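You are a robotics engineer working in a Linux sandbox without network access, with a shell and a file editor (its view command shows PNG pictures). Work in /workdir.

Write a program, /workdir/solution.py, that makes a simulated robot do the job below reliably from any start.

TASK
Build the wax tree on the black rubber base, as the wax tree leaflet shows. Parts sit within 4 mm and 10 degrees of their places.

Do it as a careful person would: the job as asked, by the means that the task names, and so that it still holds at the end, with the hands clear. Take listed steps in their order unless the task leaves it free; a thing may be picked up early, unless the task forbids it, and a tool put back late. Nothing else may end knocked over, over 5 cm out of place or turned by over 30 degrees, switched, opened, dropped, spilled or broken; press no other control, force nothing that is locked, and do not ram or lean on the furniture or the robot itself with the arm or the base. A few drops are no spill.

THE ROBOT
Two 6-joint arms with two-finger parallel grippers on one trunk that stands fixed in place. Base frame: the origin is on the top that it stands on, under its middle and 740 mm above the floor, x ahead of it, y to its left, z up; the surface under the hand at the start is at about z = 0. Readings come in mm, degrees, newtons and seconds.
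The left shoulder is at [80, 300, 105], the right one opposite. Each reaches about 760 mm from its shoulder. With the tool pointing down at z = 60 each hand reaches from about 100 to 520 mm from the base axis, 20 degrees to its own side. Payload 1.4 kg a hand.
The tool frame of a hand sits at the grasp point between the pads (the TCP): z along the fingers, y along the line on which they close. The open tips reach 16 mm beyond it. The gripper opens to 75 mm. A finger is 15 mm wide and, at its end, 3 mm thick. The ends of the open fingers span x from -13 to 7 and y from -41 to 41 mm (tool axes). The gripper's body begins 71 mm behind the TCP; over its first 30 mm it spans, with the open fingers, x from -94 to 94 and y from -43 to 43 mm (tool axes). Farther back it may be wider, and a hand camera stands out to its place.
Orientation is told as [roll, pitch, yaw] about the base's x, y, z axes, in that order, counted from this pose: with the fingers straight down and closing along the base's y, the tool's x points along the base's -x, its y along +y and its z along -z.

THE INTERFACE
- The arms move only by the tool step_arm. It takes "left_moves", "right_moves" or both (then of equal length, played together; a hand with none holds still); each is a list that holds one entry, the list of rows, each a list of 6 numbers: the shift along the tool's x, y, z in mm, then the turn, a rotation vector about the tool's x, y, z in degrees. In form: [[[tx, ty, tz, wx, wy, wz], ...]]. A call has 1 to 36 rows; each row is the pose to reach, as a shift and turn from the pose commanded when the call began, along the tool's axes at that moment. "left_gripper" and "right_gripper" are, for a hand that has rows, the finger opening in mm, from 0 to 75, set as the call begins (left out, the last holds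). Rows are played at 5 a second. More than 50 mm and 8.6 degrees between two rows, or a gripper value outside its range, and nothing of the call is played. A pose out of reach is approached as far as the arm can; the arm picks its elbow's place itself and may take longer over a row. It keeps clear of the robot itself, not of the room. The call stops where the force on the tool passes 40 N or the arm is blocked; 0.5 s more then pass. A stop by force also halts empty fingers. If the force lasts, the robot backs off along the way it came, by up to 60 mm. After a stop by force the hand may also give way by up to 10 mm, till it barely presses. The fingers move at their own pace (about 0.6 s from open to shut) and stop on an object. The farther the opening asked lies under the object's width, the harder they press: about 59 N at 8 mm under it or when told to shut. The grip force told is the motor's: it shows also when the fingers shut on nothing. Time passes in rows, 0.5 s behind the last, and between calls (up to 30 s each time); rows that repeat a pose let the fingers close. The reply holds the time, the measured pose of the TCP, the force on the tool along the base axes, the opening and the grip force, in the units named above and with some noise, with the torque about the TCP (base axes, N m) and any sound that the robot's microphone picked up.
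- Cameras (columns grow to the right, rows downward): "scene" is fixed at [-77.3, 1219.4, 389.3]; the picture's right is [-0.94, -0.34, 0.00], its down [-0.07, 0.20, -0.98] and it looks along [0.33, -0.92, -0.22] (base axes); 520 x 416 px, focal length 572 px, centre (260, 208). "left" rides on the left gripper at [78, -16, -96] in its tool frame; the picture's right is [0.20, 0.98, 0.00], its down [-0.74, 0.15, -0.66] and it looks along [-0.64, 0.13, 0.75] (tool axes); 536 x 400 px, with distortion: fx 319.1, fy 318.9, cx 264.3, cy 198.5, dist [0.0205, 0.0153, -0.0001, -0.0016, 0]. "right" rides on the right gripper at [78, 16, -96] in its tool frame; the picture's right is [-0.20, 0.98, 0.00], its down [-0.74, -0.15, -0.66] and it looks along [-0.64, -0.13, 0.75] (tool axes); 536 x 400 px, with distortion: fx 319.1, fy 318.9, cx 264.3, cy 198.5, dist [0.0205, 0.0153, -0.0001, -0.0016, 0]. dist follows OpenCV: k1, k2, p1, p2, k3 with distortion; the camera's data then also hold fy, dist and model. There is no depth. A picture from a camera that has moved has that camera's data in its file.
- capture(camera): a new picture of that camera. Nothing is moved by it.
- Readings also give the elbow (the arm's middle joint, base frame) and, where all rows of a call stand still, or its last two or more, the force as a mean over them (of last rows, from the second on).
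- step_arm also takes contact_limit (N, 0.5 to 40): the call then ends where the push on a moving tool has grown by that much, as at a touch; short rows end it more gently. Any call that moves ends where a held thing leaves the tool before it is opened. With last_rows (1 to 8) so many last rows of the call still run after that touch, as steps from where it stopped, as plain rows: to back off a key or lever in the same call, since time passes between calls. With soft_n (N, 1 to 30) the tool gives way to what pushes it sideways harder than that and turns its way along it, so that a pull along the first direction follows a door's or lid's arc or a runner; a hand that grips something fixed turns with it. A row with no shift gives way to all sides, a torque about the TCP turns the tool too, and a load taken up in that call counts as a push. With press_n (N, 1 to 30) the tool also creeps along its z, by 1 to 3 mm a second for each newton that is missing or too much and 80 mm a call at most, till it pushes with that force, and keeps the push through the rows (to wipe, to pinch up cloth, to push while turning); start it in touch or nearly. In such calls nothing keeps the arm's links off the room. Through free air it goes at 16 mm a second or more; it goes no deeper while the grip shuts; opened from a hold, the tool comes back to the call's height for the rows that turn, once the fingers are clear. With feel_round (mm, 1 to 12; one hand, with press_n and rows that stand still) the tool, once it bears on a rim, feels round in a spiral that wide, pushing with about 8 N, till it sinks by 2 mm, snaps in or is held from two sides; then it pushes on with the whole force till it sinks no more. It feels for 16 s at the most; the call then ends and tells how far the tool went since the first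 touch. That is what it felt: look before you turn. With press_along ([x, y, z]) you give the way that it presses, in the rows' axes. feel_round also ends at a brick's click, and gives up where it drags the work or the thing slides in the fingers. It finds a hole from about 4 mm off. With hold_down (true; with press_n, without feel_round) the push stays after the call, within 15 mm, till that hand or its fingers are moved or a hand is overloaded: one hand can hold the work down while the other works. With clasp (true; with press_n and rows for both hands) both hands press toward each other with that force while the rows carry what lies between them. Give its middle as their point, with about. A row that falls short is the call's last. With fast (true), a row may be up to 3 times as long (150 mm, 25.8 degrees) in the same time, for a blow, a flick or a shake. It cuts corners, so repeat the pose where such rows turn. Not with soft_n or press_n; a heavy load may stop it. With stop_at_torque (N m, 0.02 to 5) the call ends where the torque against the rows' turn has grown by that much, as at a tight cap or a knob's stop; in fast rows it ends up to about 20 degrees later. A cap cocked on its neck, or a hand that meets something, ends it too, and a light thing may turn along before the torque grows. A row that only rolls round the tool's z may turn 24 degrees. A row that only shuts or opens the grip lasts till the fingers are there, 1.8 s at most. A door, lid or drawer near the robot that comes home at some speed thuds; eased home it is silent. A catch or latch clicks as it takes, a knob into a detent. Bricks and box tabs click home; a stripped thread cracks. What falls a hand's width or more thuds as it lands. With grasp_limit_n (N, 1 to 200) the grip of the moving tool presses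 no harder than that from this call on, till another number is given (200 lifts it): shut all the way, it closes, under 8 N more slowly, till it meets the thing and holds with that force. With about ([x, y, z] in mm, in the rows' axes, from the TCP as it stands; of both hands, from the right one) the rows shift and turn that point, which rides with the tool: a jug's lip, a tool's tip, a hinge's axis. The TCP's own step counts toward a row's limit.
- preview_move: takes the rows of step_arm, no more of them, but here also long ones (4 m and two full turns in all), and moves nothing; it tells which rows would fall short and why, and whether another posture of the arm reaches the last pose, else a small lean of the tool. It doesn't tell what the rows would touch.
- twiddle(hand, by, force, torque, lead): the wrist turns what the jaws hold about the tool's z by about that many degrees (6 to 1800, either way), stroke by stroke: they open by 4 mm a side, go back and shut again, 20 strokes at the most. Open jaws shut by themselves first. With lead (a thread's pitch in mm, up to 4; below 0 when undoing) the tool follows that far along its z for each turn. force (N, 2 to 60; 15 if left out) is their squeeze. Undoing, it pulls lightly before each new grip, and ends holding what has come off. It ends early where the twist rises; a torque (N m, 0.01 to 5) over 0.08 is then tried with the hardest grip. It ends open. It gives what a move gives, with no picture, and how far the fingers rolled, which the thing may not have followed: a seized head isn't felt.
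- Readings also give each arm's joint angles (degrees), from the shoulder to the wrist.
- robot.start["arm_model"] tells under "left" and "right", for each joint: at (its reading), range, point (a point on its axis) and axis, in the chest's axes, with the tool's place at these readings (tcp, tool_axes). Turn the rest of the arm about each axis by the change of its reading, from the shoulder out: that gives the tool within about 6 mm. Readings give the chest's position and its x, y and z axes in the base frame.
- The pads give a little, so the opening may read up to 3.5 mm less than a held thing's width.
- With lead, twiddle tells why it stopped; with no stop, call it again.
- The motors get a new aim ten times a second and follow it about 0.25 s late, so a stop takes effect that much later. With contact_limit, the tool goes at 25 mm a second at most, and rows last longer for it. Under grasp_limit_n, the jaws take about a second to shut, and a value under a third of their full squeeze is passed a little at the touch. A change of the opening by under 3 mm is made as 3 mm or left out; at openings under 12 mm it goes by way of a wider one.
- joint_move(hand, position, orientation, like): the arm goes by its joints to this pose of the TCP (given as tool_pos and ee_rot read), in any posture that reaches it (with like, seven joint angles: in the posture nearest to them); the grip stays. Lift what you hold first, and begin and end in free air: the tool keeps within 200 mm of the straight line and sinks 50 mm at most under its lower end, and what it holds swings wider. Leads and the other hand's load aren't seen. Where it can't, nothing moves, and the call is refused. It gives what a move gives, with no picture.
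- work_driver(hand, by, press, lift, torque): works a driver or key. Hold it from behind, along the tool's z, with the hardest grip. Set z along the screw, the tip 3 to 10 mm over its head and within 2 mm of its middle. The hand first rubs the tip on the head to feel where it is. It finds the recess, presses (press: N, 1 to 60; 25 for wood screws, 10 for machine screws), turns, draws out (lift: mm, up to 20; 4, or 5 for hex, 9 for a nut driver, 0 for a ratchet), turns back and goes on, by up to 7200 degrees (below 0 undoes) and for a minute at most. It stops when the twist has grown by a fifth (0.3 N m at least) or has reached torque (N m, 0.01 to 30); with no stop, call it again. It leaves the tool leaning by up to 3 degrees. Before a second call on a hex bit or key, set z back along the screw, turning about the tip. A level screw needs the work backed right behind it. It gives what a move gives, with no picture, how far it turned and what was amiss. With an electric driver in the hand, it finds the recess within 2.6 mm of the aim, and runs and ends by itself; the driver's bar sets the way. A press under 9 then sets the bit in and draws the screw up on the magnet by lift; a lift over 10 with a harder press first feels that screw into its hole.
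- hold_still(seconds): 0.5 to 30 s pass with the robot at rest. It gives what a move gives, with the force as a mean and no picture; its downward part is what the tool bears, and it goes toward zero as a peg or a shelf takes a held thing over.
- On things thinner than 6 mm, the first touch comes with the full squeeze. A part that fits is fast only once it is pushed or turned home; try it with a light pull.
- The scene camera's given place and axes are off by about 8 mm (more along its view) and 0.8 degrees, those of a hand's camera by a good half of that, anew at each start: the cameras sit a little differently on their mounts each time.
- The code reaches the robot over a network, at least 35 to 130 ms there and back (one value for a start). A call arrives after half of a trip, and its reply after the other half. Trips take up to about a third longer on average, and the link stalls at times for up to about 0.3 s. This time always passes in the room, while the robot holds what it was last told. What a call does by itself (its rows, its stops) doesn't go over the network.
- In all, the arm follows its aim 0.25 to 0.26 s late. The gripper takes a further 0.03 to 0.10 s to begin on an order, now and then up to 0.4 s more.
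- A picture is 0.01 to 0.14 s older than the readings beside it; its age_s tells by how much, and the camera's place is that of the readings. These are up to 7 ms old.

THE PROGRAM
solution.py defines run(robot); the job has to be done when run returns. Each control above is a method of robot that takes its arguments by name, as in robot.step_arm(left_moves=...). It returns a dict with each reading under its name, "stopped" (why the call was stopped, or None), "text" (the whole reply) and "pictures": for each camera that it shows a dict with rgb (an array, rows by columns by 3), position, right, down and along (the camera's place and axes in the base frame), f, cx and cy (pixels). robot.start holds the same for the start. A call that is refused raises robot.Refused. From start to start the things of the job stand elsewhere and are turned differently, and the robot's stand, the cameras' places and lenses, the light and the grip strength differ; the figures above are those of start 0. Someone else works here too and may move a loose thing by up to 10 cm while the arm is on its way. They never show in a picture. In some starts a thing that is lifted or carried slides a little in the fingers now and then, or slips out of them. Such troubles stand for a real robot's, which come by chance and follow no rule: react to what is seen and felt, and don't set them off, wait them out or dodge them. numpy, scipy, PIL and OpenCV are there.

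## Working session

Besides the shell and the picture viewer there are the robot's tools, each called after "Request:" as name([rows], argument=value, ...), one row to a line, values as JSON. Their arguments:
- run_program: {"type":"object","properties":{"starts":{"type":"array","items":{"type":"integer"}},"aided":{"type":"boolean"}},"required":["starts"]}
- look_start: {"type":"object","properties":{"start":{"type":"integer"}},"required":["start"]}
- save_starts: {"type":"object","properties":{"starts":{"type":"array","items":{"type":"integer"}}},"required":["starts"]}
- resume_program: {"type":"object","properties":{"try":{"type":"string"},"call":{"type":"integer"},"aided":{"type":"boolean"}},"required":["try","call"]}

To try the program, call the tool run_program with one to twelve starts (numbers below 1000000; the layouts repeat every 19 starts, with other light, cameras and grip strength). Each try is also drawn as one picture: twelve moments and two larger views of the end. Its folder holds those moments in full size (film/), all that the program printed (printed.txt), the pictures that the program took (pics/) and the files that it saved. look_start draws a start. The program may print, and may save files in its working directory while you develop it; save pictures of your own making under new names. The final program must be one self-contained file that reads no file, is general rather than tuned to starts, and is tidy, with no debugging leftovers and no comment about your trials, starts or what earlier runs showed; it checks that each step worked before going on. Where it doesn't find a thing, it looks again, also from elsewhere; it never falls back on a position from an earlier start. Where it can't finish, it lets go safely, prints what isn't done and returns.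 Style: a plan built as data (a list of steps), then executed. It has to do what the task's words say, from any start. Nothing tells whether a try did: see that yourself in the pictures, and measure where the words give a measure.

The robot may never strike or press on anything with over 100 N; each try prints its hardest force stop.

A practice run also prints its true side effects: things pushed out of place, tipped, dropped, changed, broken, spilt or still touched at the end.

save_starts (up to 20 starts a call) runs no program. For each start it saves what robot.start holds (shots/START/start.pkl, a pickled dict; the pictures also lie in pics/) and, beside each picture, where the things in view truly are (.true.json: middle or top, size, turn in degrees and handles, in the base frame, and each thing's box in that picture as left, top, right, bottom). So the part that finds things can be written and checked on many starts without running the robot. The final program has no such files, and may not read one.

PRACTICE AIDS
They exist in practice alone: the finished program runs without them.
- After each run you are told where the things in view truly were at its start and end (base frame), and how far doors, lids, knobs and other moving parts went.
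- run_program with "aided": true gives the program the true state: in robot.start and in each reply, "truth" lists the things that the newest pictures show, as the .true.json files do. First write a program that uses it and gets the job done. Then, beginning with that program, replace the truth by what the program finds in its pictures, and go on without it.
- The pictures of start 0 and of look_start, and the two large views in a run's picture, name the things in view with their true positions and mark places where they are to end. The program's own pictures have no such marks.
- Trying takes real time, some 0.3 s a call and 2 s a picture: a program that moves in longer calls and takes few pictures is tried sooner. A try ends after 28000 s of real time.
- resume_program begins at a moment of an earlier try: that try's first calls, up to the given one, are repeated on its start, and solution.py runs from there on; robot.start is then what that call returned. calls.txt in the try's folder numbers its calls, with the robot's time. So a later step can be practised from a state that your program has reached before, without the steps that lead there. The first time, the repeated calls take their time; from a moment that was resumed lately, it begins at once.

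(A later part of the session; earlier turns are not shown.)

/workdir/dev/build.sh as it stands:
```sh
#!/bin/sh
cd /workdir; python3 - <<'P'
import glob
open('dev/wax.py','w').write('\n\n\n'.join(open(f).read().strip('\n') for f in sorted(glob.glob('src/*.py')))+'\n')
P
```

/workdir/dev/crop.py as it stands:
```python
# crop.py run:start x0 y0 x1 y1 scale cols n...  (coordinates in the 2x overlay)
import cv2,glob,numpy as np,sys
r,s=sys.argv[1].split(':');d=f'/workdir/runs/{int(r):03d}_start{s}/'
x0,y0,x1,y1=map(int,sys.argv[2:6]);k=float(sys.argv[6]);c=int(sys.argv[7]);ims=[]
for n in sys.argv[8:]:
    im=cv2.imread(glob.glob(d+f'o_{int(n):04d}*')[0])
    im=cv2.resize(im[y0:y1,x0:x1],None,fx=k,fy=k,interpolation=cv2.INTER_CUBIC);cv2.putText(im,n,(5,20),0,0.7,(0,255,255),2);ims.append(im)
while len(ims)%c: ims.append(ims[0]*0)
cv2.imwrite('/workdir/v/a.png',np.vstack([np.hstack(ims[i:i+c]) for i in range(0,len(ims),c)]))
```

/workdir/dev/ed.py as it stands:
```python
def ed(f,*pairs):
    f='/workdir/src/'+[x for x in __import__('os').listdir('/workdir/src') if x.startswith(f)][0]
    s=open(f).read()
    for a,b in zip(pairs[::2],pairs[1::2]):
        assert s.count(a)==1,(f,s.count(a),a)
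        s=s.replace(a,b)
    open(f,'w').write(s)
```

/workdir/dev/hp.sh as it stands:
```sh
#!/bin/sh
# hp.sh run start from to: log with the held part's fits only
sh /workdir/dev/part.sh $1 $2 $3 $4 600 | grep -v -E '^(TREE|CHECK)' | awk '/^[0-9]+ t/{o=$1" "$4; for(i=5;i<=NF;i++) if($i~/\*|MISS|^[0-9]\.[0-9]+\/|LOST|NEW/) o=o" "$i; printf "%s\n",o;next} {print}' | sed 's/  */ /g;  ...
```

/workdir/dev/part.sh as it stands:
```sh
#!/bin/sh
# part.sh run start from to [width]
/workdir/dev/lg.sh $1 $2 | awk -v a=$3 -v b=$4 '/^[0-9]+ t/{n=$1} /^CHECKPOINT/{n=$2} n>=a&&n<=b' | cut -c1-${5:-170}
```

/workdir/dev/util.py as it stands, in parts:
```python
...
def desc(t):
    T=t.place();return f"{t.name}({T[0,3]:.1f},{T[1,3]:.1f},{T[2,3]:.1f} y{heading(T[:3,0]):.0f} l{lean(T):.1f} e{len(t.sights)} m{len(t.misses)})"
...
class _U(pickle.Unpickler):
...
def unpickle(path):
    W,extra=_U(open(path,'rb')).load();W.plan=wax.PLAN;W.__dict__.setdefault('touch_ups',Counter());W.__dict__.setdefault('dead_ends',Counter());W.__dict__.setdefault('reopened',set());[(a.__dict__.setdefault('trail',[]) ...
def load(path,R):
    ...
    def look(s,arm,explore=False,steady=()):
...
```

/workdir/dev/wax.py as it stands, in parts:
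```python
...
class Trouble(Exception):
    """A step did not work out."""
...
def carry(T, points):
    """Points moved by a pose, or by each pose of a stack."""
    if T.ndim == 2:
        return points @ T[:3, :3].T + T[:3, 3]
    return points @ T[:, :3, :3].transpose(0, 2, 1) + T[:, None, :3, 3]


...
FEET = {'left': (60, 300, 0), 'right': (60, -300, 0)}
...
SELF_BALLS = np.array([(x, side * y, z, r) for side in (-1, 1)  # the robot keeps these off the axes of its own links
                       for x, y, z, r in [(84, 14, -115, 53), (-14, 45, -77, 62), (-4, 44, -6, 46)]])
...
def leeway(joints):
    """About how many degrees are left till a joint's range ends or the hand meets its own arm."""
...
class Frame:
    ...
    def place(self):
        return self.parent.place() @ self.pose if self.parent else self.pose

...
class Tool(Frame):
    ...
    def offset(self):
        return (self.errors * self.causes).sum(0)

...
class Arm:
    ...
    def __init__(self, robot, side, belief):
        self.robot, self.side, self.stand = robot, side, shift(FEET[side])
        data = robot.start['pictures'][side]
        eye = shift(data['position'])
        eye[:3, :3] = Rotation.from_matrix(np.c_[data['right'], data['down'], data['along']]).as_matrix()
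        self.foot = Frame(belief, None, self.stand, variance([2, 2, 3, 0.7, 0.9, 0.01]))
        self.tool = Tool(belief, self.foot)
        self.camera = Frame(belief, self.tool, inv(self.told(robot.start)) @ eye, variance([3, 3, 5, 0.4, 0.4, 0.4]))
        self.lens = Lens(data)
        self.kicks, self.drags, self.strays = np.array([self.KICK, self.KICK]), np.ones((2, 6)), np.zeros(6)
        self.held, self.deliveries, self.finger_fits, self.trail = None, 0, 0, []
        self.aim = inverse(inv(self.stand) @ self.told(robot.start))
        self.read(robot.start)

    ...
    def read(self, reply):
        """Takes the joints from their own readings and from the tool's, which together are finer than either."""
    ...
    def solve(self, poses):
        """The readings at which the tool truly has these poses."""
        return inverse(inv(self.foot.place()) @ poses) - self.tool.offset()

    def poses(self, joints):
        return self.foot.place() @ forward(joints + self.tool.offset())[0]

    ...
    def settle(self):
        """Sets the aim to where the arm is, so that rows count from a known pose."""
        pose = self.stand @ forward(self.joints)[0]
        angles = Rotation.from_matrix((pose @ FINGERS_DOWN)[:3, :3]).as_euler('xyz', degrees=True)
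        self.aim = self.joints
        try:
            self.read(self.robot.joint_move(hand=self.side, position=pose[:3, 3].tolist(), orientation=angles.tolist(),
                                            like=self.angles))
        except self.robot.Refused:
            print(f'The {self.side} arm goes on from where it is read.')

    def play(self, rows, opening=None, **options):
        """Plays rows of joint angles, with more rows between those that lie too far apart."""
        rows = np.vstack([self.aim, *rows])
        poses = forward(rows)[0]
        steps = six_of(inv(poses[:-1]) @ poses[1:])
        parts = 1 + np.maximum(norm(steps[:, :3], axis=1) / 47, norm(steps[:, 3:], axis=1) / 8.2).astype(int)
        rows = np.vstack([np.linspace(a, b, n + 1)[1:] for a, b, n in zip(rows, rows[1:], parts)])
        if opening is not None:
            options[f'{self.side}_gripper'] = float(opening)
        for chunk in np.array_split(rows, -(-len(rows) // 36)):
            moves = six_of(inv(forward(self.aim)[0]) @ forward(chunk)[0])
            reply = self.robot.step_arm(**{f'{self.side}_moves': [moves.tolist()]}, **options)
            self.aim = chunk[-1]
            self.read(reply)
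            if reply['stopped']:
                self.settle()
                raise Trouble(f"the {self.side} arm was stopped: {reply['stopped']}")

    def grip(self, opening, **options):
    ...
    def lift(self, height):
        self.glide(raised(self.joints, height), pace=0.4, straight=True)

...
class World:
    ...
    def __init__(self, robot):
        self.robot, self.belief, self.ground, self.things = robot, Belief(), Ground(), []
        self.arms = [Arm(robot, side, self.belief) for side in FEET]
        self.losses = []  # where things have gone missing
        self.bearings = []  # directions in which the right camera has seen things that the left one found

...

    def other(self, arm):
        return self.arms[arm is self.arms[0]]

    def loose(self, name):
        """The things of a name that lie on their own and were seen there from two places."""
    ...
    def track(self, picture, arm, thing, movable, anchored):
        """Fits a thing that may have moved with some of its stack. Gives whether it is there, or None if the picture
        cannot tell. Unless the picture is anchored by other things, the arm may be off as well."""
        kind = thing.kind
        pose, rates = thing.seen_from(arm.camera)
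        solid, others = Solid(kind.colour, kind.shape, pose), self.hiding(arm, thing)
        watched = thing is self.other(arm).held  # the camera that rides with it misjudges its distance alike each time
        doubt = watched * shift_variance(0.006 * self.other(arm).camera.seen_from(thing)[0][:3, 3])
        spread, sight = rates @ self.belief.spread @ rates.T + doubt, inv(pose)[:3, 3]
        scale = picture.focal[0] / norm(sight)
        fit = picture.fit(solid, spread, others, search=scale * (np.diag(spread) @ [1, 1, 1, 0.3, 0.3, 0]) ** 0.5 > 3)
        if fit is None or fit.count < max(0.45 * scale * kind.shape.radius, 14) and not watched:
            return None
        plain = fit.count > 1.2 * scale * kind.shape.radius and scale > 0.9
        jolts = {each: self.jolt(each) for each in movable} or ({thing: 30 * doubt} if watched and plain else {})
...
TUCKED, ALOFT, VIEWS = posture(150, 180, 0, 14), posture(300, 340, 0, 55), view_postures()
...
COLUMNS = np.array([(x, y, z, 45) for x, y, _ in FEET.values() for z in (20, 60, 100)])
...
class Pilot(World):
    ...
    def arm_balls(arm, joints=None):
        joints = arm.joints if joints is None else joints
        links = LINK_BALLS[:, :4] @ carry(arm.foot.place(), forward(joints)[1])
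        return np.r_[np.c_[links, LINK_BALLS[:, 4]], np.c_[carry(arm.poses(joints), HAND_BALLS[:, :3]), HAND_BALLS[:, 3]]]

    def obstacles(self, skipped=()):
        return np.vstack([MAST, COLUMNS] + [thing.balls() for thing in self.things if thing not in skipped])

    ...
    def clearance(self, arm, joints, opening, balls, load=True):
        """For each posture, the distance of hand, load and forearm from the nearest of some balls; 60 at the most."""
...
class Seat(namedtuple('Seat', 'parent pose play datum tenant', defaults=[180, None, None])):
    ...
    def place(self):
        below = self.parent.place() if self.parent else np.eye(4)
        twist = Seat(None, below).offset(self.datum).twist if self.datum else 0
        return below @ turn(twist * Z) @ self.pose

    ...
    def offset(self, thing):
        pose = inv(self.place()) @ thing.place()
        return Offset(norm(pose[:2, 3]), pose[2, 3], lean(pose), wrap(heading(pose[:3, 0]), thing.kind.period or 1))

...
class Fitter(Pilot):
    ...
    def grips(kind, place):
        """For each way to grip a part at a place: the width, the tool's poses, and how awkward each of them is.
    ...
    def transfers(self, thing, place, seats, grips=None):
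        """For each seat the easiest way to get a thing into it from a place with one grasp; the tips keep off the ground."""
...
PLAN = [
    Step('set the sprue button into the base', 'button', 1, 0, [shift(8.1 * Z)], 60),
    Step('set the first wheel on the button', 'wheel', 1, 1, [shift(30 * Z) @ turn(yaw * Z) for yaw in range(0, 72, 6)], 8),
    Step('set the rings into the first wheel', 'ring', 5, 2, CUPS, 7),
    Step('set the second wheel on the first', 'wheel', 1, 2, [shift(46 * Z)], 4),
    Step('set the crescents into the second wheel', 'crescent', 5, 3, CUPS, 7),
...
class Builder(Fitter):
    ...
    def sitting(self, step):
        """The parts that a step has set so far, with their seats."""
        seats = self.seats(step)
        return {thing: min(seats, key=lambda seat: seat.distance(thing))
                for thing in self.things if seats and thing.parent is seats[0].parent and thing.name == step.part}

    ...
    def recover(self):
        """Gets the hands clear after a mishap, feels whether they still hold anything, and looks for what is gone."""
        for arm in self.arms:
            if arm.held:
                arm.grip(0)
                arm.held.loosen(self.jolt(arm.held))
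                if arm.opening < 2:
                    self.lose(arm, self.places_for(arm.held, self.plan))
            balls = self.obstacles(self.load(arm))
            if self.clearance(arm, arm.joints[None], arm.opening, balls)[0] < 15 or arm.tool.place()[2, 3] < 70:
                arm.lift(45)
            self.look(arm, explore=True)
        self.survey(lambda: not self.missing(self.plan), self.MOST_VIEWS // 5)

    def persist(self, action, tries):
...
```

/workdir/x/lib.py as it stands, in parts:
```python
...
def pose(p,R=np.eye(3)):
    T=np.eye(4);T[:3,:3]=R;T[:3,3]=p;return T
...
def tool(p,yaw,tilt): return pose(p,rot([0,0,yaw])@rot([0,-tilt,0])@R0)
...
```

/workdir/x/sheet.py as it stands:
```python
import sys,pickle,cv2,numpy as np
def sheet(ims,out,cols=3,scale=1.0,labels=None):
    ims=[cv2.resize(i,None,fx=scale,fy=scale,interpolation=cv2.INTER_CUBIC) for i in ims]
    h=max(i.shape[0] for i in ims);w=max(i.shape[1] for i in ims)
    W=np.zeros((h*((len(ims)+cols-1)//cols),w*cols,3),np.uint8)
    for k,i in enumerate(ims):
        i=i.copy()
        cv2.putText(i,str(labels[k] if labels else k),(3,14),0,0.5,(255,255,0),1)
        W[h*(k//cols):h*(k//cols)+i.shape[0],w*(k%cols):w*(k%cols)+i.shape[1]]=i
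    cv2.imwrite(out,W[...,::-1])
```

```bash
cd /workdir/dev; cat ed.py; cat > e43.py <<'E'
from ed import ed
import re,glob
ed('f_','''        self.held, self.deliveries, self.finger_fits, self.trail = None, 0, 0, []
''','''        self.mate, self.held, self.deliveries, self.finger_fits, self.trail = None, None, 0, 0, []
''','''        self.aim = self.joints
        try:
            self.read(self.robot.joint_move(hand=self.side, position=pose[:3, 3].tolist(), orientation=angles.tolist(),
                                            like=self.angles))
        except self.robot.Refused:
            print(f'The {self.side} arm goes on from where it is read.')
''','''        with suppress(self.robot.Refused):
            reply = self.robot.joint_move(hand=self.side, position=pose[:3, 3].tolist(), orientation=angles.tolist(), like=self.angles)
            self.aim = self.joints
            self.read(reply)
''','''            if reply['stopped']:
                self.settle()
                raise Trouble(f"the {self.side} arm was stopped: {reply['stopped']}")
''','''            if reply['stopped'] or 'out of reach' in reply['text']:
                for arm in (self, self.mate) if reply['stopped'] else [self]:  # a stop ends the commands of both arms
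                    arm.aim = arm.joints
                    arm.settle()
                raise Trouble(reply['stopped'] or f'the {self.side} arm does not reach its goal')
''')
ed('g_','''        self.arms = [Arm(robot, side, self.belief) for side in FEET]
''','''        left, right = self.arms = [Arm(robot, side, self.belief) for side in FEET]
        left.mate, right.mate = right, left
''','''    def other(self, arm):
        return self.arms[arm is self.arms[0]]

''','')
for f in glob.glob('../src/*.py'):
    s=open(f).read();open(f,'w').write(s.replace('self.other(arm)','arm.mate'))
ed('j_','''                arm.lift(45)
            self.look(arm, explore=True)
''','''                arm.lift(45)
            arm.settle()
            self.look(arm, explore=True)
''')
E
python3 e43.py; sed -i 's/for a in W.arms\];return W,extra/for a in W.arms];W.arms[0].mate,W.arms[1].mate=W.arms[::-1];return W,extra/' util.py; sh build.sh; grep -n "\.other(" *.py | grep -v '^e[0-9]' | cut -c1-80
cat > t7.py <<'E'
from util import *
W,_=unpickle('../runs/041_start62/ck_279.pkl');L,Rr=W.arms
for a in W.arms: a.tool.errors[:]=0;a.foot.pose=a.stand
for q in [118,-32.3,153.1,52.5,-34,-96.7],[68,-28.5,150.7,54.6,-15,-108],TUCKED,[9,-25,141,69,-19,110]:
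  q=np.array(q,float);T=Rr.poses(q)
  print('lee',leeway(q),[W.clearance(Rr,q[None],30,b[None],False)[0].round() for b in COLUMNS[3:]],(carry(T,SELF_BALLS[:,:3])-FEET['right']).round().tolist())
E
OMP_NUM_THREADS=1 python3 t7.py; cat t1.py
```

```text
def ed(f,*pairs):
    f='/workdir/src/'+[x for x in __import__('os').listdir('/workdir/src') if x.startswith(f)][0]
    s=open(f).read()
    for a,b in zip(pairs[::2],pairs[1::2]):
        assert s.count(a)==1,(f,s.count(a),a)
        s=s.replace(a,b)
    open(f,'w').write(s)
probe.py:18:    if i is None: data.append((arm.side,goal,W.other(arm).joints,Non
probe.py:22:    if j is not None: data.append((arm.side,r2[j],W.other(arm).joint
lee 12.219964260494331 [np.float64(35.0), np.float64(32.0), np.float64(17.0)] [[45.0, 198.0, 212.0], [-24.0, 195.0, 127.0], [15.0, 223.0, 74.0], [60.0, 175.0, 210.0], [26.0, 120.0, 122.0], [64.0, 150.0, 69.0]]
lee 10.0 [np.float64(26.0), np.float64(27.0), np.float64(21.0)] [[189.0, 130.0, 167.0], [107.0, 166.0, 104.0], [135.0, 161.0, 38.0], [187.0, 102.0, 168.0], [100.0, 76.0, 106.0], [128.0, 73.0, 40.0]]
lee 3.9868638932376967 [np.float64(60.0), np.float64(60.0), np.float64(60.0)] [[38.0, -14.0, 280.0], [142.0, -45.0, 267.0], [149.0, -44.0, 195.0], [38.0, 14.0, 280.0], [142.0, 45.0, 267.0], [149.0, 44.0, 195.0]]
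lee 5.786381247014873 [np.float64(48.0), np.float64(44.0), np.float64(43.0)] [[153.0, 127.0, 126.0], [105.0, 29.0, 122.0], [105.0, 14.0, 51.0], [181.0, 122.0, 126.0], [193.0, 13.0, 124.0], [192.0, -1.0, 54.0]]
from util import *
for path in sys.argv[1:]:
    r,s,c=path.split(':')
    W,_=unpickle(f'/workdir/runs/{int(r):03d}_start{s}/ck_{c}.pkl')
    st=[s for s in PLAN if len(W.sitting(s))<s.count][0]
    t=time.time();r=W.choose(st)
    print(path,'->',round(r.cost,0),r.arm and r.arm.side,r.thing and desc(r.thing),r.width,r.seat and (r.seat.parent and r.seat.parent.name,r.seat.place()[:3,3]),'%.1f s'%(time.time()-t))
    if r.thing: P=r.thing.place()@r.grasp;print('   tool z',P[:3,2],'y',P[:3,1],'at',P[:3,3],'hold',W.hold_costs(r.arm,P[None],W.gape(r.thing,r.width),W.obstacles([r.thing])))
```

```bash
cd /workdir/dev; cat > e44.py <<'E'
from ed import ed
ed('h_','(-0.25 * z, 0, z, 55)','(-0.25 * z, 0, z, 65)','(x, y, z, 45) for x, y, _','(x, y, z, 66) for x, y, _',
'[(85, 0, -100, 30), (35, 0, -110, 30), (-45, 0, -130, 50), (-85, 0, -166, 45)]','[(85, 0, -100, 40), (35, 0, -110, 40), (-45, 0, -130, 55), (-85, 0, -166, 50)]',
'[(-5, 38, -2, 20), (-20, 35, -45, 40), (-60, 30, -75, 45)]','[(-5, 38, -2, 32), (-20, 35, -45, 54), (-60, 30, -75, 55)]')
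E
python3 e44.py; sh build.sh; cat > t7.py <<'E'
from util import *
W,_=unpickle('../runs/041_start62/ck_1140.pkl');L,Rr=W.arms
q,p=np.array([53,15.7,85,74,-30,87.]),np.array([-18,0,104,48,-49,54.])
print('case',W.clearance(L,p[None],75,W.arm_balls(Rr,q),False),W.clearance(Rr,q[None],6,W.arm_balls(L,p),False))
E
OMP_NUM_THREADS=1 python3 t7.py; python3 judge.py 41 64 65 66; cd ..; sh dev/hp.sh 41 66 380 560 190 | grep -v -E '^ error|out of reach' | sed 's/ on \[.*//; s/ F \[.*//' | awk '!/^ nudge/ && !/^[0-9]+ [lr]$/' | head -150; grep -n TREE runs/041_start66/printed.txt | cut -c1-150 | head -20
```

```text
case [46.23] [35.29]
041_start64 wh2 +0/0 | wh3 +0/0 | st -3/0 | ri +1/0 +4/8 -2/0 +1/0 -1/0 | cr -5/0 +0/0 +1/0 +1/0 +0/0 | dr -3/8 +0/1 -1/2 +1/7 +5/0
041_start65 wh2 +0/0 | wh3 +0/0 | ri +0/0 +2/0 -3/0 -2/0 +4/8 | cr +2/8 +3/0 -2/0 -3/0 +4/0 | dr -1/0 +0/7 -1/0
041_start66 wh2 +1/0 | wh3 -1/0 | ri +4/8 +4/8 +0/7 +13/8 -5/8 | cr +0/0 +4/8 +2/0 -3/7 +1/0 | dr +1/7 +0/7
380 l ri*0.98/52/1  [-3.15 2.55 52.01 0.26 0.51 -0.11]
381 r ri*0.91/46/6  [-2.56 2.68 52.44 0.28 0.22 -0.02]
 glide left [ -1. 6. 105. 61. -23. 73.] err [-0.18 0.18 -0.13 0.26 -0.23 0.09] [377. 267. 92.]
383 l ri*0.90/53/2  [-1.3 -0.36 14.75 -1.02 0.5 -0.1 ]
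384 r ri*0.63/19/2  [-1.27 -0.35 14.76 -1.02 0.43 -0.05]
386 l ri*0.91/54/3  [ 0. -0.44 11.13 -0.63 0.04 -0.24]
387 r  [ 0.02 -0.43 11.15 -0.64 0.02 -0.23]
 SINK 6.3 [ 0.03 1.13 -0.02 -0.12 0.01 -0.01]
389 l 0.96/139/605 0.96/139/70 ri*0.91/46/1 0.97/67/245 1.00/44/197  [-0.44 0.14 4.91 0.49 0.06 -0.71]
390 r ri*0.75/13/0  [-0.11 0.16 5.1 0.47 -0.27 -0.7 ]
 grip ((11.1),) 10.9 0.0
 grip ((19.8),) 20.1 0.1
393 l  [ 0.07 0.09 -0.06 1.72 -1.36 0.1 ]
394 r  [-0.13 0.03 -0.4 1.82 -2.3 0.2 ]
 glide left [ -1. 8. 94. 73. -23. 73.] err [ 0.11 0.42 -0.09 0.01 0.01 0.02] [378. 269. 130.]
396 l  [ 0.01 0.04 -0.48 1.95 -2.68 0.17]
397 r  [ 0.05 0.04 -0.46 1.95 -2.8 0.16]
choose cost 4 0.4 s
PICK 397 left wheel(133.4,474.8,-0.0 y38 l0.1 e6 m0) width 19 tilt 25
 glide left [ 76. -16. 121. 80. -23. 100.] err [-0.17 0.14 -0.05 0.03 0.87 0.16] [126. 480. 107.]
 glide left [ 76. -15. 128. 72. -23. 100.] err [0.44 0.27 0.04 0.05 0.04 0.32] [127. 478. 72.]
 glide left [ 76. -14. 134. 65. -23. 100.] err [ 0.26 0.35 -0.12 0.24 0.09 0.26] [127. 477. 44.]
 grip (0,) 17.7 27.0
407 l wh*0.98/228/0
 glide left [ 76. -15. 122. 79. -24. 102.] err [-0.14 0.08 -0.13 0.11 -0.09 -0.39] [129. 478. 98.]
409 l wh*0.99/226/0
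in hand [ 0.47 0.1 0.74 -0.67 0.88 -0.95]
 glide right [ 45. -27. 110. 84. 1. -1.] err [-0.18 0. 0.3 -0.25 -0.1 -0.03] [ 160. -190. 186.]
 glide right [ 0. -43. 110. 84. -0. 1.] err [-0.23 0.01 0.32 0.45 -0.7 0.62] [ 175. -299. 218.]
 glide right [ 0. -28. 110. 84. 0. 0.] err [-0.09 0.12 0.18 -0.15 -0.09 0.01] [ 205. -297. 188.]
 glide left [-10. -8. 101. 64. 5. -14.] err [-0.02 -0.14 -0.04 -0.67 -0.06 0.26] [344. 257. 182.]
414 l wh*0.98/226/1  [ 0.32 -0.75 55.51 -0.32 0.15 -0.23]
 glide right [ 0. -43. 110. 84. -1. 1.] err [-0.1 0.15 -0.03 0.17 -0.03 0.19] [ 174. -299. 218.]
 glide right [ 46. -27. 110. 84. 1. -1.] err [-0.15 0.3 -0.17 0. 0.15 -0.01] [ 159. -189. 187.]
 glide right [ 38. 42. 47. 56. 46. -46.] err [-0.01 0.4 -1.24 0.92 -0.02 -0.13] [416. 110. 173.]
418 l wh*0.98/227/0  [ 0.34 -0.74 55.48 -0.33 0.18 -0.26]
419 r wh*0.96/81/1  [ 0.31 -0.8 55.45 -0.34 0.14 -0.28]
 glide left [-10. -11. 112. 53. 6. -14.] err [ 0.21 0.15 -0.27 0.11 0.27 -0.33] [343. 259. 144.]
421 l wh*0.95/216/0  [ 2.34 -0.2 17.77 -1.38 -0.5 0.59]
422 r wh*0.95/88/3  [ 2.37 -0.27 17.65 -1.42 -0.52 0.59]
424 l wh*0.97/203/0  [-0.55 0.36 13.28 -0.48 0.37 0.22]
425 r wh*1.00/83/1  [-0.61 0.42 13.32 -0.49 0.34 0.22]
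427 l wh*0.96/204/0  [ 0.02 0.28 13.37 -0.47 0.08 -0.33]
428 r wh*0.96/82/2  [ 0. 0.28 13.34 -0.49 0.06 -0.33]
430 l wh*0.95/203/0  [-0.14 0.25 13.37 -0.51 0.1 -0.24]
431 r wh*1.00/82/2  [-0.13 0.22 13.32 -0.53 0.1 -0.24]
 SINK 6.5 [-0.06 1.23 -0.05 0.04 0.03 -0. ]
433 l wh*0.96/201/0  [ 0.4 0.35 7.68 0.76 0.95 -0.88]
434 r wh*0.98/82/0  [ 0.35 0.26 7.57 0.82 0.78 -0.72]
 SINK 5.6 [-0.02 1.23 -0.04 0.05 0.01 0.01]
436 l wh*0.97/190/0  [ 0.54 0.42 1.63 1.92 1.51 -0.77]
437 r wh*0.97/77/1  [ 0.43 0.43 1.68 2. 1.4 -0.63]
 grip ((21.0),) 20.7 0.1
 grip ((29.7),) 29.9 0.1
440 l 1.00/44/32 0.96/52/143  [ 0.63 0.42 -0.2 -0.16 1.08 -0.75]
441 r  [ 0.52 0.4 -0.24 -0.36 0.9 -0.58]
 glide left [-10. -7. 99. 65. 5. -14.] err [ 0.14 0.02 -0.31 0.32 0. 0.08] [344. 258. 180.]
443 l  [ 0.42 0.47 -0.35 -0.31 1.18 -0.3 ]
444 r  [ 0.38 0.47 -0.31 -0.51 0.89 -0.27]
PICK 444 left wheel(347.6,258.3,83.4 y66 l0.1 e11 m0) width 19 tilt 25
 glide right [ 45. -27. 109. 84. 1. -2.] err [-0.14 0.06 0.08 0.1 0.17 -0.18] [ 159. -190. 187.]
 glide right [ 0. -43. 110. 84. -1. 1.] err [-0.6 -0.03 -0.05 -0.41 0.08 -0.19] [ 177. -300. 219.]
 glide right [ 0. -28. 110. 84. 0. 0.] err [-0. 0.02 0.18 0.1 0. -0. ] [ 204. -297. 188.]
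 glide left [ -4. -4. 94. 72. -17. 38.] err [ 0.01 -0.04 -0.13 0.25 -0.02 -0.1 ] [344. 262. 191.]
 glide left [ -4. -5. 103. 65. -17. 38.] err [-0.09 0.05 -0.15 0.03 0.15 -0.15] [345. 262. 158.]
 glide left [ -4. -6. 110. 58. -17. 38.] err [-0.05 0.04 -0.03 0. 0.15 -0.25] [344. 262. 128.]
 grip (0,) 18.4 8.3
457 l wh*0.98/180/0
 grip (0,) 17.7 31.7
 glide left [ -4. -4. 96. 71. -17. 37.] err [ 0.07 0.03 0.05 0.11 -0.02 0.1 ] [344. 262. 180.]
460 l wh*0.99/222/0 0.88/68/38 0.96/26/58
in hand [-0.16 0.29 -0.07 0.06 -0.55 0.74]
 glide left [-69. -19. 128. 57. 19. -59.] err [ 0.25 0.25 -0.25 -0.07 -0.34 0.5 ] [156. 100. 87.]
462 l wh*0.97/224/0
 glide left [-69. -17. 136. 47. 20. -59.] err [-0.02 -0.21 0.16 0.24 -0.12 -0.56] [156. 103. 44.]
 grip ((21.0),) 20.7 0.1
 grip ((29.7),) 29.6 0.0
 glide left [-69. -19. 125. 60. 20. -59.] err [ 0.3 -0.01 -0.08 -0.03 -0.09 0.3 ] [157. 102. 99.]
choose cost 3 0.4 s
PICK 467 left wheel(160.3,102.2,0.3 y102 l0.1 e13 m0) width 19 tilt 25
 glide left [-54. -18. 123. 64. -23. 59.] err [ 0.05 0.16 -0.11 0.26 0.03 -0.13] [163. 107. 106.]
 glide left [-54. -17. 130. 56. -24. 59.] err [ 0.07 0.12 0.05 0.05 0.23 -0.3 ] [163. 107. 73.]
 glide left [-54. -16. 136. 49. -24. 59.] err [-0.05 -0.02 0.23 -0.09 0.27 0.24] [163. 107. 44.]
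 grip (0,) 18.0 27.1
477 l wh*0.96/221/0
 !! 478 step_arm {'stopped': 'stopped in row 6 (left hand): the held thing left the tool; the commanded pose is now the measured one', 'stopped in row 6 (left hand)': 'the held thing left th
 !! 478 ["left joints allow a turn about the tool's z of: [50.0, -200.0]", 'stopped in row 6 (left hand): the held thing left the tool; the commanded pose is now the measured one']
 glide left [-54. -17. 125. 62. -23. 60.] err [ 0.3 -0.33 1.01 -0.78 -0.1 0.38] [162. 107. 93.]
Trying again: the left arm was stopped: stopped in row 6 (left hand): the held thing left the tool; the commanded pose is now the measured one.
 grip (0,) 0.3 0.1
481 l 0.96/176/0 NEW
 glide left [-64. -24. 117. 67. -9. 24.] err [ 0.2 -0.6 0.44 -0.12 -0.18 0.43] [140. 114. 148.]
 glide left [-74. -32. 126. 76. 0. 0.] err [ 0.01 -0.14 -0.01 0.08 -0.19 0.3 ] [ 94. 177. 126.]
choose cost 3 0.3 s
PICK 485 left wheel(162.4,97.7,0.0 y21 l0.1 e2 m0) width 19 tilt 25
 glide left [-64. -24. 116. 79. -7. 22.] err [-0.03 -0.15 0.19 -0.24 0.06 -0.39] [126. 157. 153.]
 glide left [-53. -10. 117. 73. -26. 87.] err [ 0.03 -0.06 0.16 -0.06 -0.13 0.06] [166. 99. 106.]
 glide left [-53. -9. 124. 66. -26. 87.] err [-0.1 -0. -0.05 0.41 0.11 -0.13] [165. 101. 74.]
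 glide left [-53. -8. 129. 59. -26. 87.] err [-0.22 0.15 -0.36 0.55 0.11 -0.23] [165. 101. 46.]
 grip (0,) 17.7 25.9
496 l wh*0.95/213/0
 glide left [-53. -9. 118. 72. -26. 90.] err [ 0.16 -0.1 0.1 -0.39 0.01 0.34] [168. 99. 97.]
498 l wh*0.96/215/0
in hand [-0.22 -0. 0.21 -1.32 0.04 -1.8 ]
 glide left [-6. -7. 99. 66. -9. 17.] err [-0.04 -0.04 -0.02 -0.88 0.18 0.05] [346. 259. 181.]
500 l wh*0.99/213/0  [-1.78 -2.16 55.81 -0.48 0.32 0.05]
 glide right [ -0. -43. 110. 85. -1. 1.] err [-0.1 -0.26 0.02 0.4 0.13 -0.28] [ 173. -299. 218.]
 glide right [ 45. -27. 109. 84. 1. -2.] err [ 0.23 -0.1 0.21 -0.1 0.02 0.17] [ 158. -189. 186.]
 glide right [ 52. 13. 101. 35. 48. -50.] err [ 0.17 -0.38 0.69 -0.79 -0.14 0.58] [230. 86. 120.]
504 l wh*0.99/216/0  [-1.83 -2.14 55.82 -0.48 0.24 0.03]
505 r wh*0.96/71/1  [-2.03 -2.18 55.66 -0.55 0.23 0.04]
 glide left [ -6. -10. 110. 55. -9. 17.] err [ 0.05 0.34 -0.01 -0.13 -0.03 -0.11] [343. 260. 141.]
507 l wh*0.97/176/0  [-0.75 0.35 15.52 -0.63 0.98 -0.12]
508 r wh*0.95/75/1  [-0.76 0.36 15.52 -0.62 1. -0.13]
510 l wh*0.99/175/1  [-0.11 -0.55 15.19 -0.82 0.71 -0.03]
511 r wh*0.95/78/2  [-0.17 -0.56 15.13 -0.81 0.74 -0.02]
513 l wh*1.00/174/0  [-0.21 -0.09 13.42 -0.38 0.49 0.4 ]
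514 r wh*0.93/75/1  [-0.22 -0.09 13.42 -0.37 0.5 0.41]
 SINK 6.6 [-0.06 1.53 -0.01 0.06 0.08 0.05]
516 l wh*1.00/168/0 0.85/52/27  [-0.02 0.36 5.91 0.33 -0.98 0.28]
517 r wh*0.93/73/2  [ 0.08 0.35 5.97 0.34 -0.71 0.18]
 SINK 4.0 [ 0.04 0.68 -0.01 -0.01 -0.02 0. ]
519 l wh*0.99/169/0  [ 0.22 0.4 2.85 0.73 -1.39 0.24]
520 r wh*0.93/67/1  [ 0.3 0.43 2.91 0.73 -1.25 0.14]
 grip ((21.0),) 20.7 0.0
 grip ((29.7),) 29.6 0.1
523 l  [ 0.41 0.21 0.25 0.23 -0.12 -0.25]
524 r  [ 0.22 0.17 -0.02 0.28 0.04 -0.23]
 glide left [-6. -5. 98. 67. -9. 17.] err [-0.05 -0.18 0.03 0.22 0.03 0.02] [343. 259. 179.]
526 l  [ 0.25 0.11 0.01 0.01 0.05 -0.26]
527 r  [ 0.26 0.15 0.04 0.06 0.15 -0.16]
choose cost 13 0.2 s
PICK 527 left crescent(408.6,112.6,4.9 y90 l0.3 e11 m0) width 6 tilt 15
 glide right [ 46. -27. 110. 84. 2. -2.] err [ 0.17 0.13 0.1 -0.23 0.18 -0.17] [ 158. -188. 185.]
 glide right [ -0. -44. 110. 85. -1. 1.] err [-0.08 -0.14 -0.04 0.1 -0.3 0.39] [ 172. -300. 218.]
 glide right [ 0. -28. 110. 84. 0. 0.] err [-0.29 0.21 0.19 -0.04 -0.19 0.01] [ 205. -299. 187.]
 glide left [-28. 3. 80. 66. -7. 30.] err [ 0.03 0.22 -0.69 -0.85 0.06 0.28] [385. 132. 235.]
 glide left [-28. 27. 76. 71. -14. 59.] err [-0.14 -0.21 0.23 0.01 -0.05 0.01] [407. 114. 99.]
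 glide left [-27. 27. 83. 64. -14. 59.] err [ 0.07 0.02 -0.13 0.23 -0.1 -0.11] [409. 117. 67.]
 glide left [-28. 28. 88. 57. -14. 59.] err [-0.01 -0.05 0.66 -0.13 -0.08 -0.07] [406. 117. 35.]
 grip (0,) 5.4 32.6
541 l cr*1.00/21/2
 glide left [-28. 26. 79. 68. -14. 59.] err [ 0.02 -0.1 -0.09 -0.09 -0. 0.02] [410. 114. 91.]
543 l cr*1.00/33/2
in hand [ 0.43 0.29 0.64 0.37 -0.46 0.56]
 glide left [-40. 12. 87. 71. -11. 42.] err [-0.05 -0.29 0.27 0.02 0.05 0.03] [314. 81. 138.]
 glide left [-13. -1. 94. 75. -7. 24.] err [ 0.06 0.1 0.02 0.09 0.12 -0.26] [325. 236. 171.]
547 l cr*0.97/31/1  [ 0.29 1.13 53.43 0.06 -0.01 0.08]
 glide right [ -0. -43. 110. 84. -0. 0.] err [ 0.2 -0.29 0.08 -0.17 -0.3 0.28] [ 179. -299. 218.]
 glide right [ 46. -27. 110. 84. 2. -2.] err [ 0.19 0.36 -0.01 0.15 0. 0.19] [ 158. -188. 184.]
68:TREE 
94:TREE 
180:TREE bu -0/0
182:TREE bu -0/0
249:TREE bu +0/0 | wh -0/0
251:TREE bu +0/0 | wh -0/0
312:TREE bu -0/0 | wh -2/0 | ri -0/1
371:TREE bu -0/0 | wh -3/0 | ri +0/2 -0/0
437:TREE bu +0/0 | wh -1/0 | ri -0/0 +2/0 +0/0
512:TREE bu +0/0 | wh +0/0 | ri -0/0 +2/4 -2/1 -1/7
573:TREE bu +0/0 | wh +2/0 | ri +4/7 +4/6 +0/3 +13/8 -1/7
575:TREE bu +0/0 | wh +2/0 | ri +4/7 +4/6 +0/3 +13/8 -1/7
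653:TREE bu -0/0 | wh +1/0 | ri +5/6 +3/5 -0/3 +13/8 -2/7 | wh -0/1
681:TREE bu -0/0 | wh -2/0 | ri +5/6 +4/7 -0/5 +13/8 -2/7
706:TREE bu -0/0 | wh -2/0 | ri +5/6 +4/7 -1/5 +13/8 -2/7
775:TREE bu -0/0 | wh +3/0 | ri +5/7 +4/8 -1/6 +12/7 -2/7 | wh -0/0
777:TREE bu -0/0 | wh +3/0 | ri +5/7 +4/8 -1/6 +12/7 -2/7 | wh -0/0
838:TREE bu -0/0 | wh +3/0 | ri +5/7 +4/8 -1/6 +12/7 -2/7 | wh -0/0 | cr -0/1
900:TREE bu -0/0 | wh -2/0 | ri +5/7 +4/7 -1/6 +13/8 -2/7 | wh +0/0 | cr +1/1 -1/0
968:TREE bu +0/0 | wh -3/0 | ri +5/7 +4/7 -1/6 +13/8 -2/7 | wh +0/0 | cr +2/1 +1/1 -0/0
```

```bash
cd /workdir/dev; grep -E "^PICK|^choose" ../runs/041_start66/printed.txt | head -16; cat > t7.py <<'E'
from util import *
W,_=unpickle('../runs/041_start66/ck_397.pkl');L,Rr=W.arms
for t,seat in W.sitting(PLAN[2]).items():
    print(desc(t),np.array(seat.offset(t)))
    for g in W.grips(t.kind,t.place()):
        r,=W.transfers(t,t.place(),[seat],[g])
        print('   ',g[0],r.cost,r.arm and r.arm.side,r.arm and r.arm.solve(t.place()@r.grasp),r.arm and W.clearance(r.arm,r.arm.solve(t.place()@r.grasp)[None],g[0]+12,W.obstacles([t])))
E
OMP_NUM_THREADS=1 python3 t7.py; OMP_NUM_THREADS=1 python3 crop.py 41:66 300 250 850 700 1 2 386 389 387 390; sh hp.sh 41 66 1085 1112 150 | grep -v -E '^ error| nudge'; sh hp.sh 41 65 880 1000 150 | grep -v -E '^ error| nudge' | sed 's/ on \[.*//; s/ F \[.*//' | grep -v -E '^[0-9]+ [lr]$'; grep TREE ../runs/041_start65/printed.txt | tail -6 | cut -c100-
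```

```text
choose cost 68 relay 14.4 s
PICK 66 left button(250.3,246.3,9.4 y76 l90.7 e4 m0) width 21.482118637994347 tilt 105
choose cost 50  0.2 s
PICK 86 left button(366.9,474.8,9.4 y-163 l90.2 e8 m0) width 19 tilt 50
choose cost 3  5.8 s
PICK 141 left wheel(250.9,503.7,-0.1 y62 l0.1 e6 m0) width 19 tilt 25
choose cost 11  0.2 s
PICK 185 left ring(454.4,62.5,5.1 y90 l0.4 e5 m0) width 6 tilt 30
choose cost 10  0.1 s
PICK 226 left ring(408.4,62.3,5.0 y91 l0.2 e8 m0) width 6 tilt 25
choose cost 8  0.1 s
PICK 265 left ring(362.3,62.3,5.0 y91 l0.2 e11 m0) width 6 tilt 25
choose cost 8  0.0 s
PICK 308 left ring(316.4,62.1,5.1 y90 l0.1 e11 m0) width 6 tilt 25
choose cost 7  0.0 s
PICK 356 left ring(270.2,62.0,5.0 y91 l0.1 e10 m0) width 6 tilt 25
ring(378.0,265.4,40.9 y103 l3.6 e11 m0) [ 0.07 -0.46  3.41  0.12]
    6 17.24495091025274 left [  -5.68   15.18   97.1    74.36   11.63 -110.72] [7.13]
    22 44.57426288018977 left [ -6.07  19.56  92.54  66.61   3.72 -20.47] [5.03]
ring(351.0,290.2,41.1 y-172 l8.4 e16 m0) [ 0.77 -0.36  8.12 13.09]
    6 inf None None None
    22 inf None None None
ring(363.8,231.8,41.0 y-146 l6.3 e15 m0) [ 0.31 -0.17  6.15  3.75]
    6 18.213838887143424 left [-13.76   5.44 108.82  55.06  11.36 -48.82] [5.71]
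    22 inf None None None
ring(318.8,271.1,41.1 y-115 l6.5 e14 m0) [ 0.57 -0.24  6.52 -1.14]
    6 87.72283794157725 left [-22.28   2.77 115.09  66.81  37.46 -88.59] [2.17]
    22 227.4465181516287 left [ 10.48 -39.29 158.91   8.1  -30.46  16.66] [1.04]
ring(326.9,235.4,41.0 y143 l7.1 e13 m0) [ 0.29 -0.1   7.02  4.03]
    6 26.578278568159494 left [ -9.23  -7.24 122.45  45.58 -13.01  23.17] [3.94]
    22 inf None None None
1085 l
 glide left [-8. -3. 81. 79. 0. -4.] err [-0.17 -0.23 0.36 -0.58 0.14 0.1 ] [344. 258. 244.] F [0.1 0.4 0.2]
1087 l
 glide left [-8. -6. 90. 72. 0. -4.] err [-0.14 -0.01 0.07 -0.17 0.23 -0.05] [344. 258. 215.] F [ 0.5 -0.3 0.2]
1089 l
1091 l
 grip (0,) 5.8 4.9
1093 l st*0.93/57/0
 grip (0,) 5.1 32.2
 glide left [-8. -2. 74. 83. 1. -3.] err [-0.01 0.12 -0.09 0.13 0. 0.01] [343. 258. 267.] F [ 1.3 -0.4 1.2]
1096 l st*0.93/58/1 1.00/19/27
in hand [-0.02 0.31 -0.27 -0.16 -0.74 -0.66]
 glide left [ 42. -7. 120. 62. 25. -78.] err [-0.22 0.07 0.17 -0.16 -0.07 -0.23] [224. 488. 80.] F [ 0.1 0.3 -0.3]
1098 l st*1.00/60/1
 glide left [ 42. -4. 128. 51. 25. -78.] err [-0.03 -0.18 0.29 0.12 -0.01 0.4 ] [221. 487. 38.] F [-0.3 0. -0.1]
 grip ((8.399999999999999),) 8.5 0.0
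 grip ((17.1),) 17.3 0.0
 glide left [ 42. -7. 118. 65. 25. -77.] err [-0.19 -0.4 0.17 -0.01 0.01 -0.13] [221. 486. 94.] F [ 0. 0.4 -0.5]
1103 l
PICK 1103 left drop(352.2,291.0,132.7 y-174 l9.4 e22 m0) width 6 tilt 25
 glide left [ -7. -13. 95. 66. 10. -11.] err [-0.23 0.03 0.01 0.2 0.01 -0.01] [341. 287. 229.] F [-0.5 -0.3 0.1]
1105 l
 glide left [ -7. -15. 105. 58. 10. -11.] err [-0.16 0.31 -0.28 -0.31 0.03 -0.05] [345. 287. 197.] F [0.9 0. 0.4]
1107 l drMISS
Trying again: the drop is not where it should be.
 glide left [ -7. -12. 91. 68. 10. -11.] err [-0.11 -0.02 0.01 0.16 -0.06 -0.02] [344. 286. 242.] F [-2. 0.2 -0.7]
1109 l
1110 r
 glide left [ 15. -15. 94. 75. 0. 0.] err [-0.02 -0.15 0.11 0. 0.3 -0.19] [293. 364. 228.] F [-0.7 0.1 -1.7]
1112 l 1.00/29/116 1.00/29/58
choose cost 5 0.0 s
PICK 1112 left star(218.2,490.2,0.2 y-62 l0.3 e18 m0) width 7 tilt 30
 glide left [ 38. -9. 118. 66. 31. -81.] err [-0.17 0.16 0.08 0.01 -0.11 -0.41] [222. 485. 100.] F [-0.1 0.6 -0.4]
 glide left [ 27. 0. 111. 64. 11. -65.] err [ 0.06 -0.01 0.22 -0.26 -0.03 -0.11] [297. 415. 93.]
882 l dr*1.00/30/1
in hand [ 0.48 0.08 0.32 0.09 -0.75 0.56]
 glide left [ 12. -7. 100. 76. 8. -56.] err [ 0.14 0.15 -0.19 0.17 -0.06 0.15] [303. 340. 167.]
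 glide left [ -4. -3. 85. 83. 10. -74.] err [ 0.08 0.04 -0.25 0.03 0. 0.4 ] [337. 269. 220.]
886 l dr*1.00/29/2  [ 1.17 -4.6 53.31 -9.68 -2.98 -0.59]
 glide right [ 34. 6. 113. -5. 33. -14.] err [ 0.14 0.83 -0.29 0.46 0.27 -0.65] [398. 44. 173.]
888 l dr*0.93/31/1  [ 1.15 -4.61 53.23 -9.68 -2.87 -0.82]
889 r dr*0.90/22/3  [ 0.79 -4.58 53.69 -9.69 -2.91 -0.83]
 glide left [ -4. 3. 88. 84. 10. -74.] err [ 0.01 0.13 -0.15 -0.14 -0.02 -0.19] [338. 269. 182.]
891 l dr*1.00/29/1  [ 0.71 -0.68 14.72 -1.66 -0.64 0.57]
892 r dr*0.86/15/2  [ 0.58 -0.7 14.89 -1.66 -0.65 0.5 ]
894 l dr*1.00/31/1  [-0.25 0.74 11.46 -0.54 -0.15 -2.32]
895 r dr*0.87/16/2  [-0.24 0.74 11.44 -0.57 -0.15 -2.28]
897 l dr*1.00/31/0  [-0.2 0.25 11.35 -0.62 -0.17 -1.75]
898 r dr*0.80/16/3  [-0.23 0.24 11.38 -0.63 -0.18 -1.76]
900 l dr*1.00/31/0  [-0.22 0.38 11.35 -0.6 -0.15 -1.97]
901 r dr*0.87/16/3  [-0.21 0.38 11.33 -0.61 -0.15 -2. ]
 SINK 6.5 [-0.07 1.37 0.03 -0.01 0.02 -0.01]
903 l dr*1.00/20/0  [ 0.28 -0.41 5.15 0.73 0.13 -2.09]
904 r dr*0.69/13/2  [ 0.24 -0.41 5.18 0.7 0.1 -2.08]
 grip ((8.7),) 8.7 0.1
 grip ((17.4),) 17.7 0.2
907 l  [ 0.37 -0.18 -0.77 -0.72 -0.12 -3.62]
908 r  [ 0.13 -0.1 -0.29 -0.71 -0.5 -3.3 ]
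 glide left [ -4. -2. 84. 84. 10. -72.] err [-0.02 0.05 -0.04 0.21 0.05 -0. ] [337. 269. 220.]
910 l  [ 0.53 0.04 -0.27 -0.71 -0.84 -1.73]
911 r  [ 0.5 0.07 -0.35 -0.66 -0.64 -1.62]
choose cost 11 0.0 s
PICK 911 left drop(249.7,415.3,5.0 y93 l0.1 e10 m0) width 6 tilt 30
 glide left [ 7. -13. 86. 83. 20. -72.] err [ 0.22 0.2 -0.31 -0.3 -0.15 -0.21] [308. 348. 261.]
 glide left [ 17. -17. 124. 62. 30. -73.] err [-0.08 -0.11 0.12 -0.2 -0.04 0.28] [250. 409. 102.]
 glide left [ 17. -16. 131. 54. 30. -73.] err [-0.05 0.25 -0.14 0.15 -0.17 -0.33] [251. 409. 69.]
 glide left [ 17. -14. 136. 47. 31. -73.] err [-0.01 0.08 -0.21 0.36 -0.23 0.2 ] [250. 409. 41.]
 grip (0,) 5.4 30.3
922 l dr*1.00/20/2
 glide left [ 17. -16. 126. 61. 31. -75.] err [ 0.01 -0.11 0.25 -0.33 0.03 0.01] [250. 410. 92.]
924 l dr*1.00/38/1
in hand [ 0.38 0.06 0.98 0.27 -1.2 1.07]
 glide left [ 1. -5. 78. 72. -13. 37.] err [ 0.02 -0.2 0.08 0.2 -0.01 0.17] [368. 298. 276.]
 glide left [ 1. 9. 74. 83. -27. 73.] err [ 0.08 0.06 -0.22 0. 0.24 -0.22] [396. 276. 218.]
928 l dr*1.00/37/2  [-1.77 4.51 52.15 5.88 -0.78 0.64]
 glide right [ 69. 6. 113. -5. -33. 14.] err [ 0.02 -0.38 0.92 -0.32 0.39 -0.46] [292. 118. 176.]
930 l dr*1.00/37/1  [-1.68 4.53 52.04 5.81 -0.74 0.78]
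931 r dr*0.95/22/4  [-2.39 4.36 52.54 5.69 -0.54 1.02]
 glide left [ 1. 11. 80. 79. -27. 74.] err [ 0.05 -0.08 0.42 -0.24 -0.12 0.32] [395. 273. 179.]
933 l dr*1.00/39/3  [ 0.37 -0.7 13.4 1.36 -0.53 -0.35]
934 r dr*0.91/23/4  [ 0.24 -0.73 13.49 1.26 -0.33 -0.21]
936 l dr*1.00/39/2  [ 0.16 -0.55 12.51 1.14 -0.3 -0.16]
937 r dr*0.83/24/5  [ 0.07 -0.57 12.57 1.07 -0.14 -0.05]
 SINK 7.8 [-0.01 1.22 0.09 -0.1 -0.01 -0.02]
939 l dr*1.00/29/2  [ 0.54 0.26 5.17 -0.14 -0.39 -0.07]
940 r dr*0.84/19/5  [-0. 0.21 5.03 -0.27 0.92 0.01]
 grip ((8.7),) 8.7 0.0
 grip ((17.4),) 17.7 0.1
943 l  [-0.21 0.76 -0.93 0.88 0.5 3.4 ]
944 r  [-0.32 0.7 -0.44 0.9 -0.66 3.46]
 glide left [ 1. 9. 73. 83. -27. 74.] err [-0.01 0.02 0.18 -0.09 0.01 0. ] [396. 273. 220.]
946 l  [-0.28 0.83 -0.43 1.35 -1. 3.61]
947 r  [-0.33 0.84 -0.29 1.33 -1.03 3.63]
choose cost 19 0.1 s
PICK 947 left star(165.3,401.0,0.0 y70 l0.2 e9 m0) width 19 tilt 15
 glide left [ 21. -16. 86. 84. -7. 12.] err [ 0.19 0.08 -0.03 0.27 0.16 -0.09] [262. 370. 264.]
 glide left [ 41. -31. 135. 65. 13. -50.] err [-0.2 0.18 -0.07 -0.15 0.07 -0.02] [167. 398. 85.]
 glide left [ 41. -30. 142. 57. 13. -50.] err [ 0.21 -0. 0.02 0.06 -0.21 0.28] [165. 397. 52.]
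 glide left [ 41. -29. 148. 49. 13. -50.] err [-0.41 0.15 -0. 0.05 0.19 -0.27] [166. 397. 22.]
 grip (0,) 17.7 26.7
958 l st*0.77/92/2
 glide left [ 40. -30. 137. 63. 14. -50.] err [ 0. -0.07 0.11 -0.17 0.01 -0.19] [165. 398. 74.]
960 l st*0.75/96/1
in hand [ 0.09 -0.03 -0.58 -0.15 -1.76 -0.98]
 glide left [-8. 5. 70. 82. -1. 10.] err [ 0.11 -0.15 -0.15 0.3 -0.06 0.08] [363. 262. 249.]
962 l st*0.81/94/3  [-0.07 0.56 54.66 4.28 -6.52 -0.23]
 glide right [ 46. 14. 103. 13. 26. -20.] err [-0. -0.03 -0.17 0.04 -0.19 0.36] [343. 93. 131.]
964 l st*0.83/95/1  [-0.14 0.51 54.65 4.27 -6.52 -0.32]
965 r  [-0.22 0.53 54.64 4.22 -6.57 -0.92]
 glide left [-8. 8. 75. 81. -1. 9.] err [ 0.16 -0.12 0.2 -0.38 -0.17 -0.04] [364. 261. 211.]
967 l st*0.91/98/3  [-0.73 -0.59 16.78 0.67 -1.49 -0.03]
968 r st*0.88/16/4  [-0.44 -0.4 16.5 0.64 -1.46 0.01]
970 l st*0.91/98/3  [-2.41 -1.63 11.86 -0.25 -0.02 -0.06]
971 r st*0.77/13/2  [-2.26 -1.53 11.7 -0.27 -0.01 -0.02]
973 l st*0.89/96/2  [-0.36 -0.32 15.3 0.17 -0.67 -0.02]
974 r st*0.85/13/3  [-0.22 -0.23 15.16 0.16 -0.66 0.01]
976 l st*0.91/95/2  [-1.59 -1.09 15.09 -0.04 -0.34 -0.01]
977 r st*0.86/14/1  [-1.56 -1.07 15.08 -0.05 -0.33 -0. ]
979 l st*0.93/96/2 0.83/35/74 0.83/35/35  [-1.01 -0.66 12.61 -0.24 0.1 -0.14]
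980 r st*0.77/13/1  [-1.01 -0.65 12.62 -0.25 0.11 -0.12]
982 l st*0.91/97/1  [-0.89 -0.53 14.71 0.02 -0.38 -0.11]
983 r st*0.73/15/3  [-0.7 -0.42 14.52 0.02 -0.37 -0.11]
985 l st*0.91/95/2  [-0.96 -0.6 14.58 -0.01 -0.31 -0.1 ]
986 r st*0.73/15/2  [-0.88 -0.56 14.52 -0.01 -0.3 -0.1 ]
 SINK 7.7 [-0.01 1.57 0.04 -0.06 0.02 0.02]
988 l st*0.91/96/2  [-0.03 0.12 6.38 -0.54 0.43 -0.35]
989 r st*0.85/13/2  [ 0.07 0.21 6.28 -0.59 0.46 -0.3 ]
 PRESS 0 [ 0. -0.4 1.74 -1.34 -0. -0. ] got [ 0.07 -0.5 1.88 -1.74 -0.03 -0.02]
992 l st*0.88/96/1  [ 0.02 0.13 0.89 0.17 -0.63 -0.29]
993 r st*0.88/8/2  [ 0.18 0.26 0.72 0.1 -0.61 -0.32]
 grip ((21.0),) 20.7 0.1
 grip ((29.7),) 29.7 0.0
996 l 1.00/39/105 0.89/38/140 0.89/38/32 1.00/30/71  [-0.44 -0.31 0.32 0.18 -0.6 -0.03]
997 r  [-0.24 -0.18 0.17 0.11 -0.45 0.05]
 glide left [-8. 6. 70. 82. -1. 9.] err [ 0. -0.03 -0.19 0.14 0. -0.01] [367. 260. 246.]
999 l  [-0.22 -0.21 0.2 0.33 -0.09 -0.24]
1000 r  [-0.15 -0.13 0.05 0.26 -0.07 -0.19]
 glide left [-8. 3. 65. 82. -1. 9.] err [ 0.06 -0.45 -0.12 0.29 -0.02 -0.02] [363. 261. 287.]
 glide left [ 0. -28. 110. 84. 0. 0.] err [ 0.17 -0.25 0.13 0.11 -0.21 0.32] [195. 298. 188.]
 glide right [ 46. -28. 110. 84. 0. 0.] err [-0.35 0.24 -0.12 -0.12 0.14 -0.18] [ 162. -189. 191.]
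 glide right [ 0. -43. 110. 84. 1. -0.] err [-0.89 -0.17 0.12 -0.58 0.51 -0.13] [ 182. -301. 223.]
 glide right [ 0. -28. 110. 84. 0. 0.] err [ 0.09 0.01 -0.14 -0.14 -0.02 0.09] [ 209. -301. 192.]
The wax tree stands as the leaflet shows it.
1/0 | dr -1/0 +6/4(b2.1 h-0.0)
0/0 | dr -1/0 +4/0 +4/2
1/0 | dr -1/0 +2/0 +3/2 -2/1
1/0 | dr -1/0 +2/0 +4/2 +3/1 -1/0
1/0 | dr -1/0 +2/0 +4/2 +3/1 -1/0
0/0 | dr +1/4 +1/5 +3/2 +9/4(b3.2 h-1.6) -0/0 | st -0/0
```

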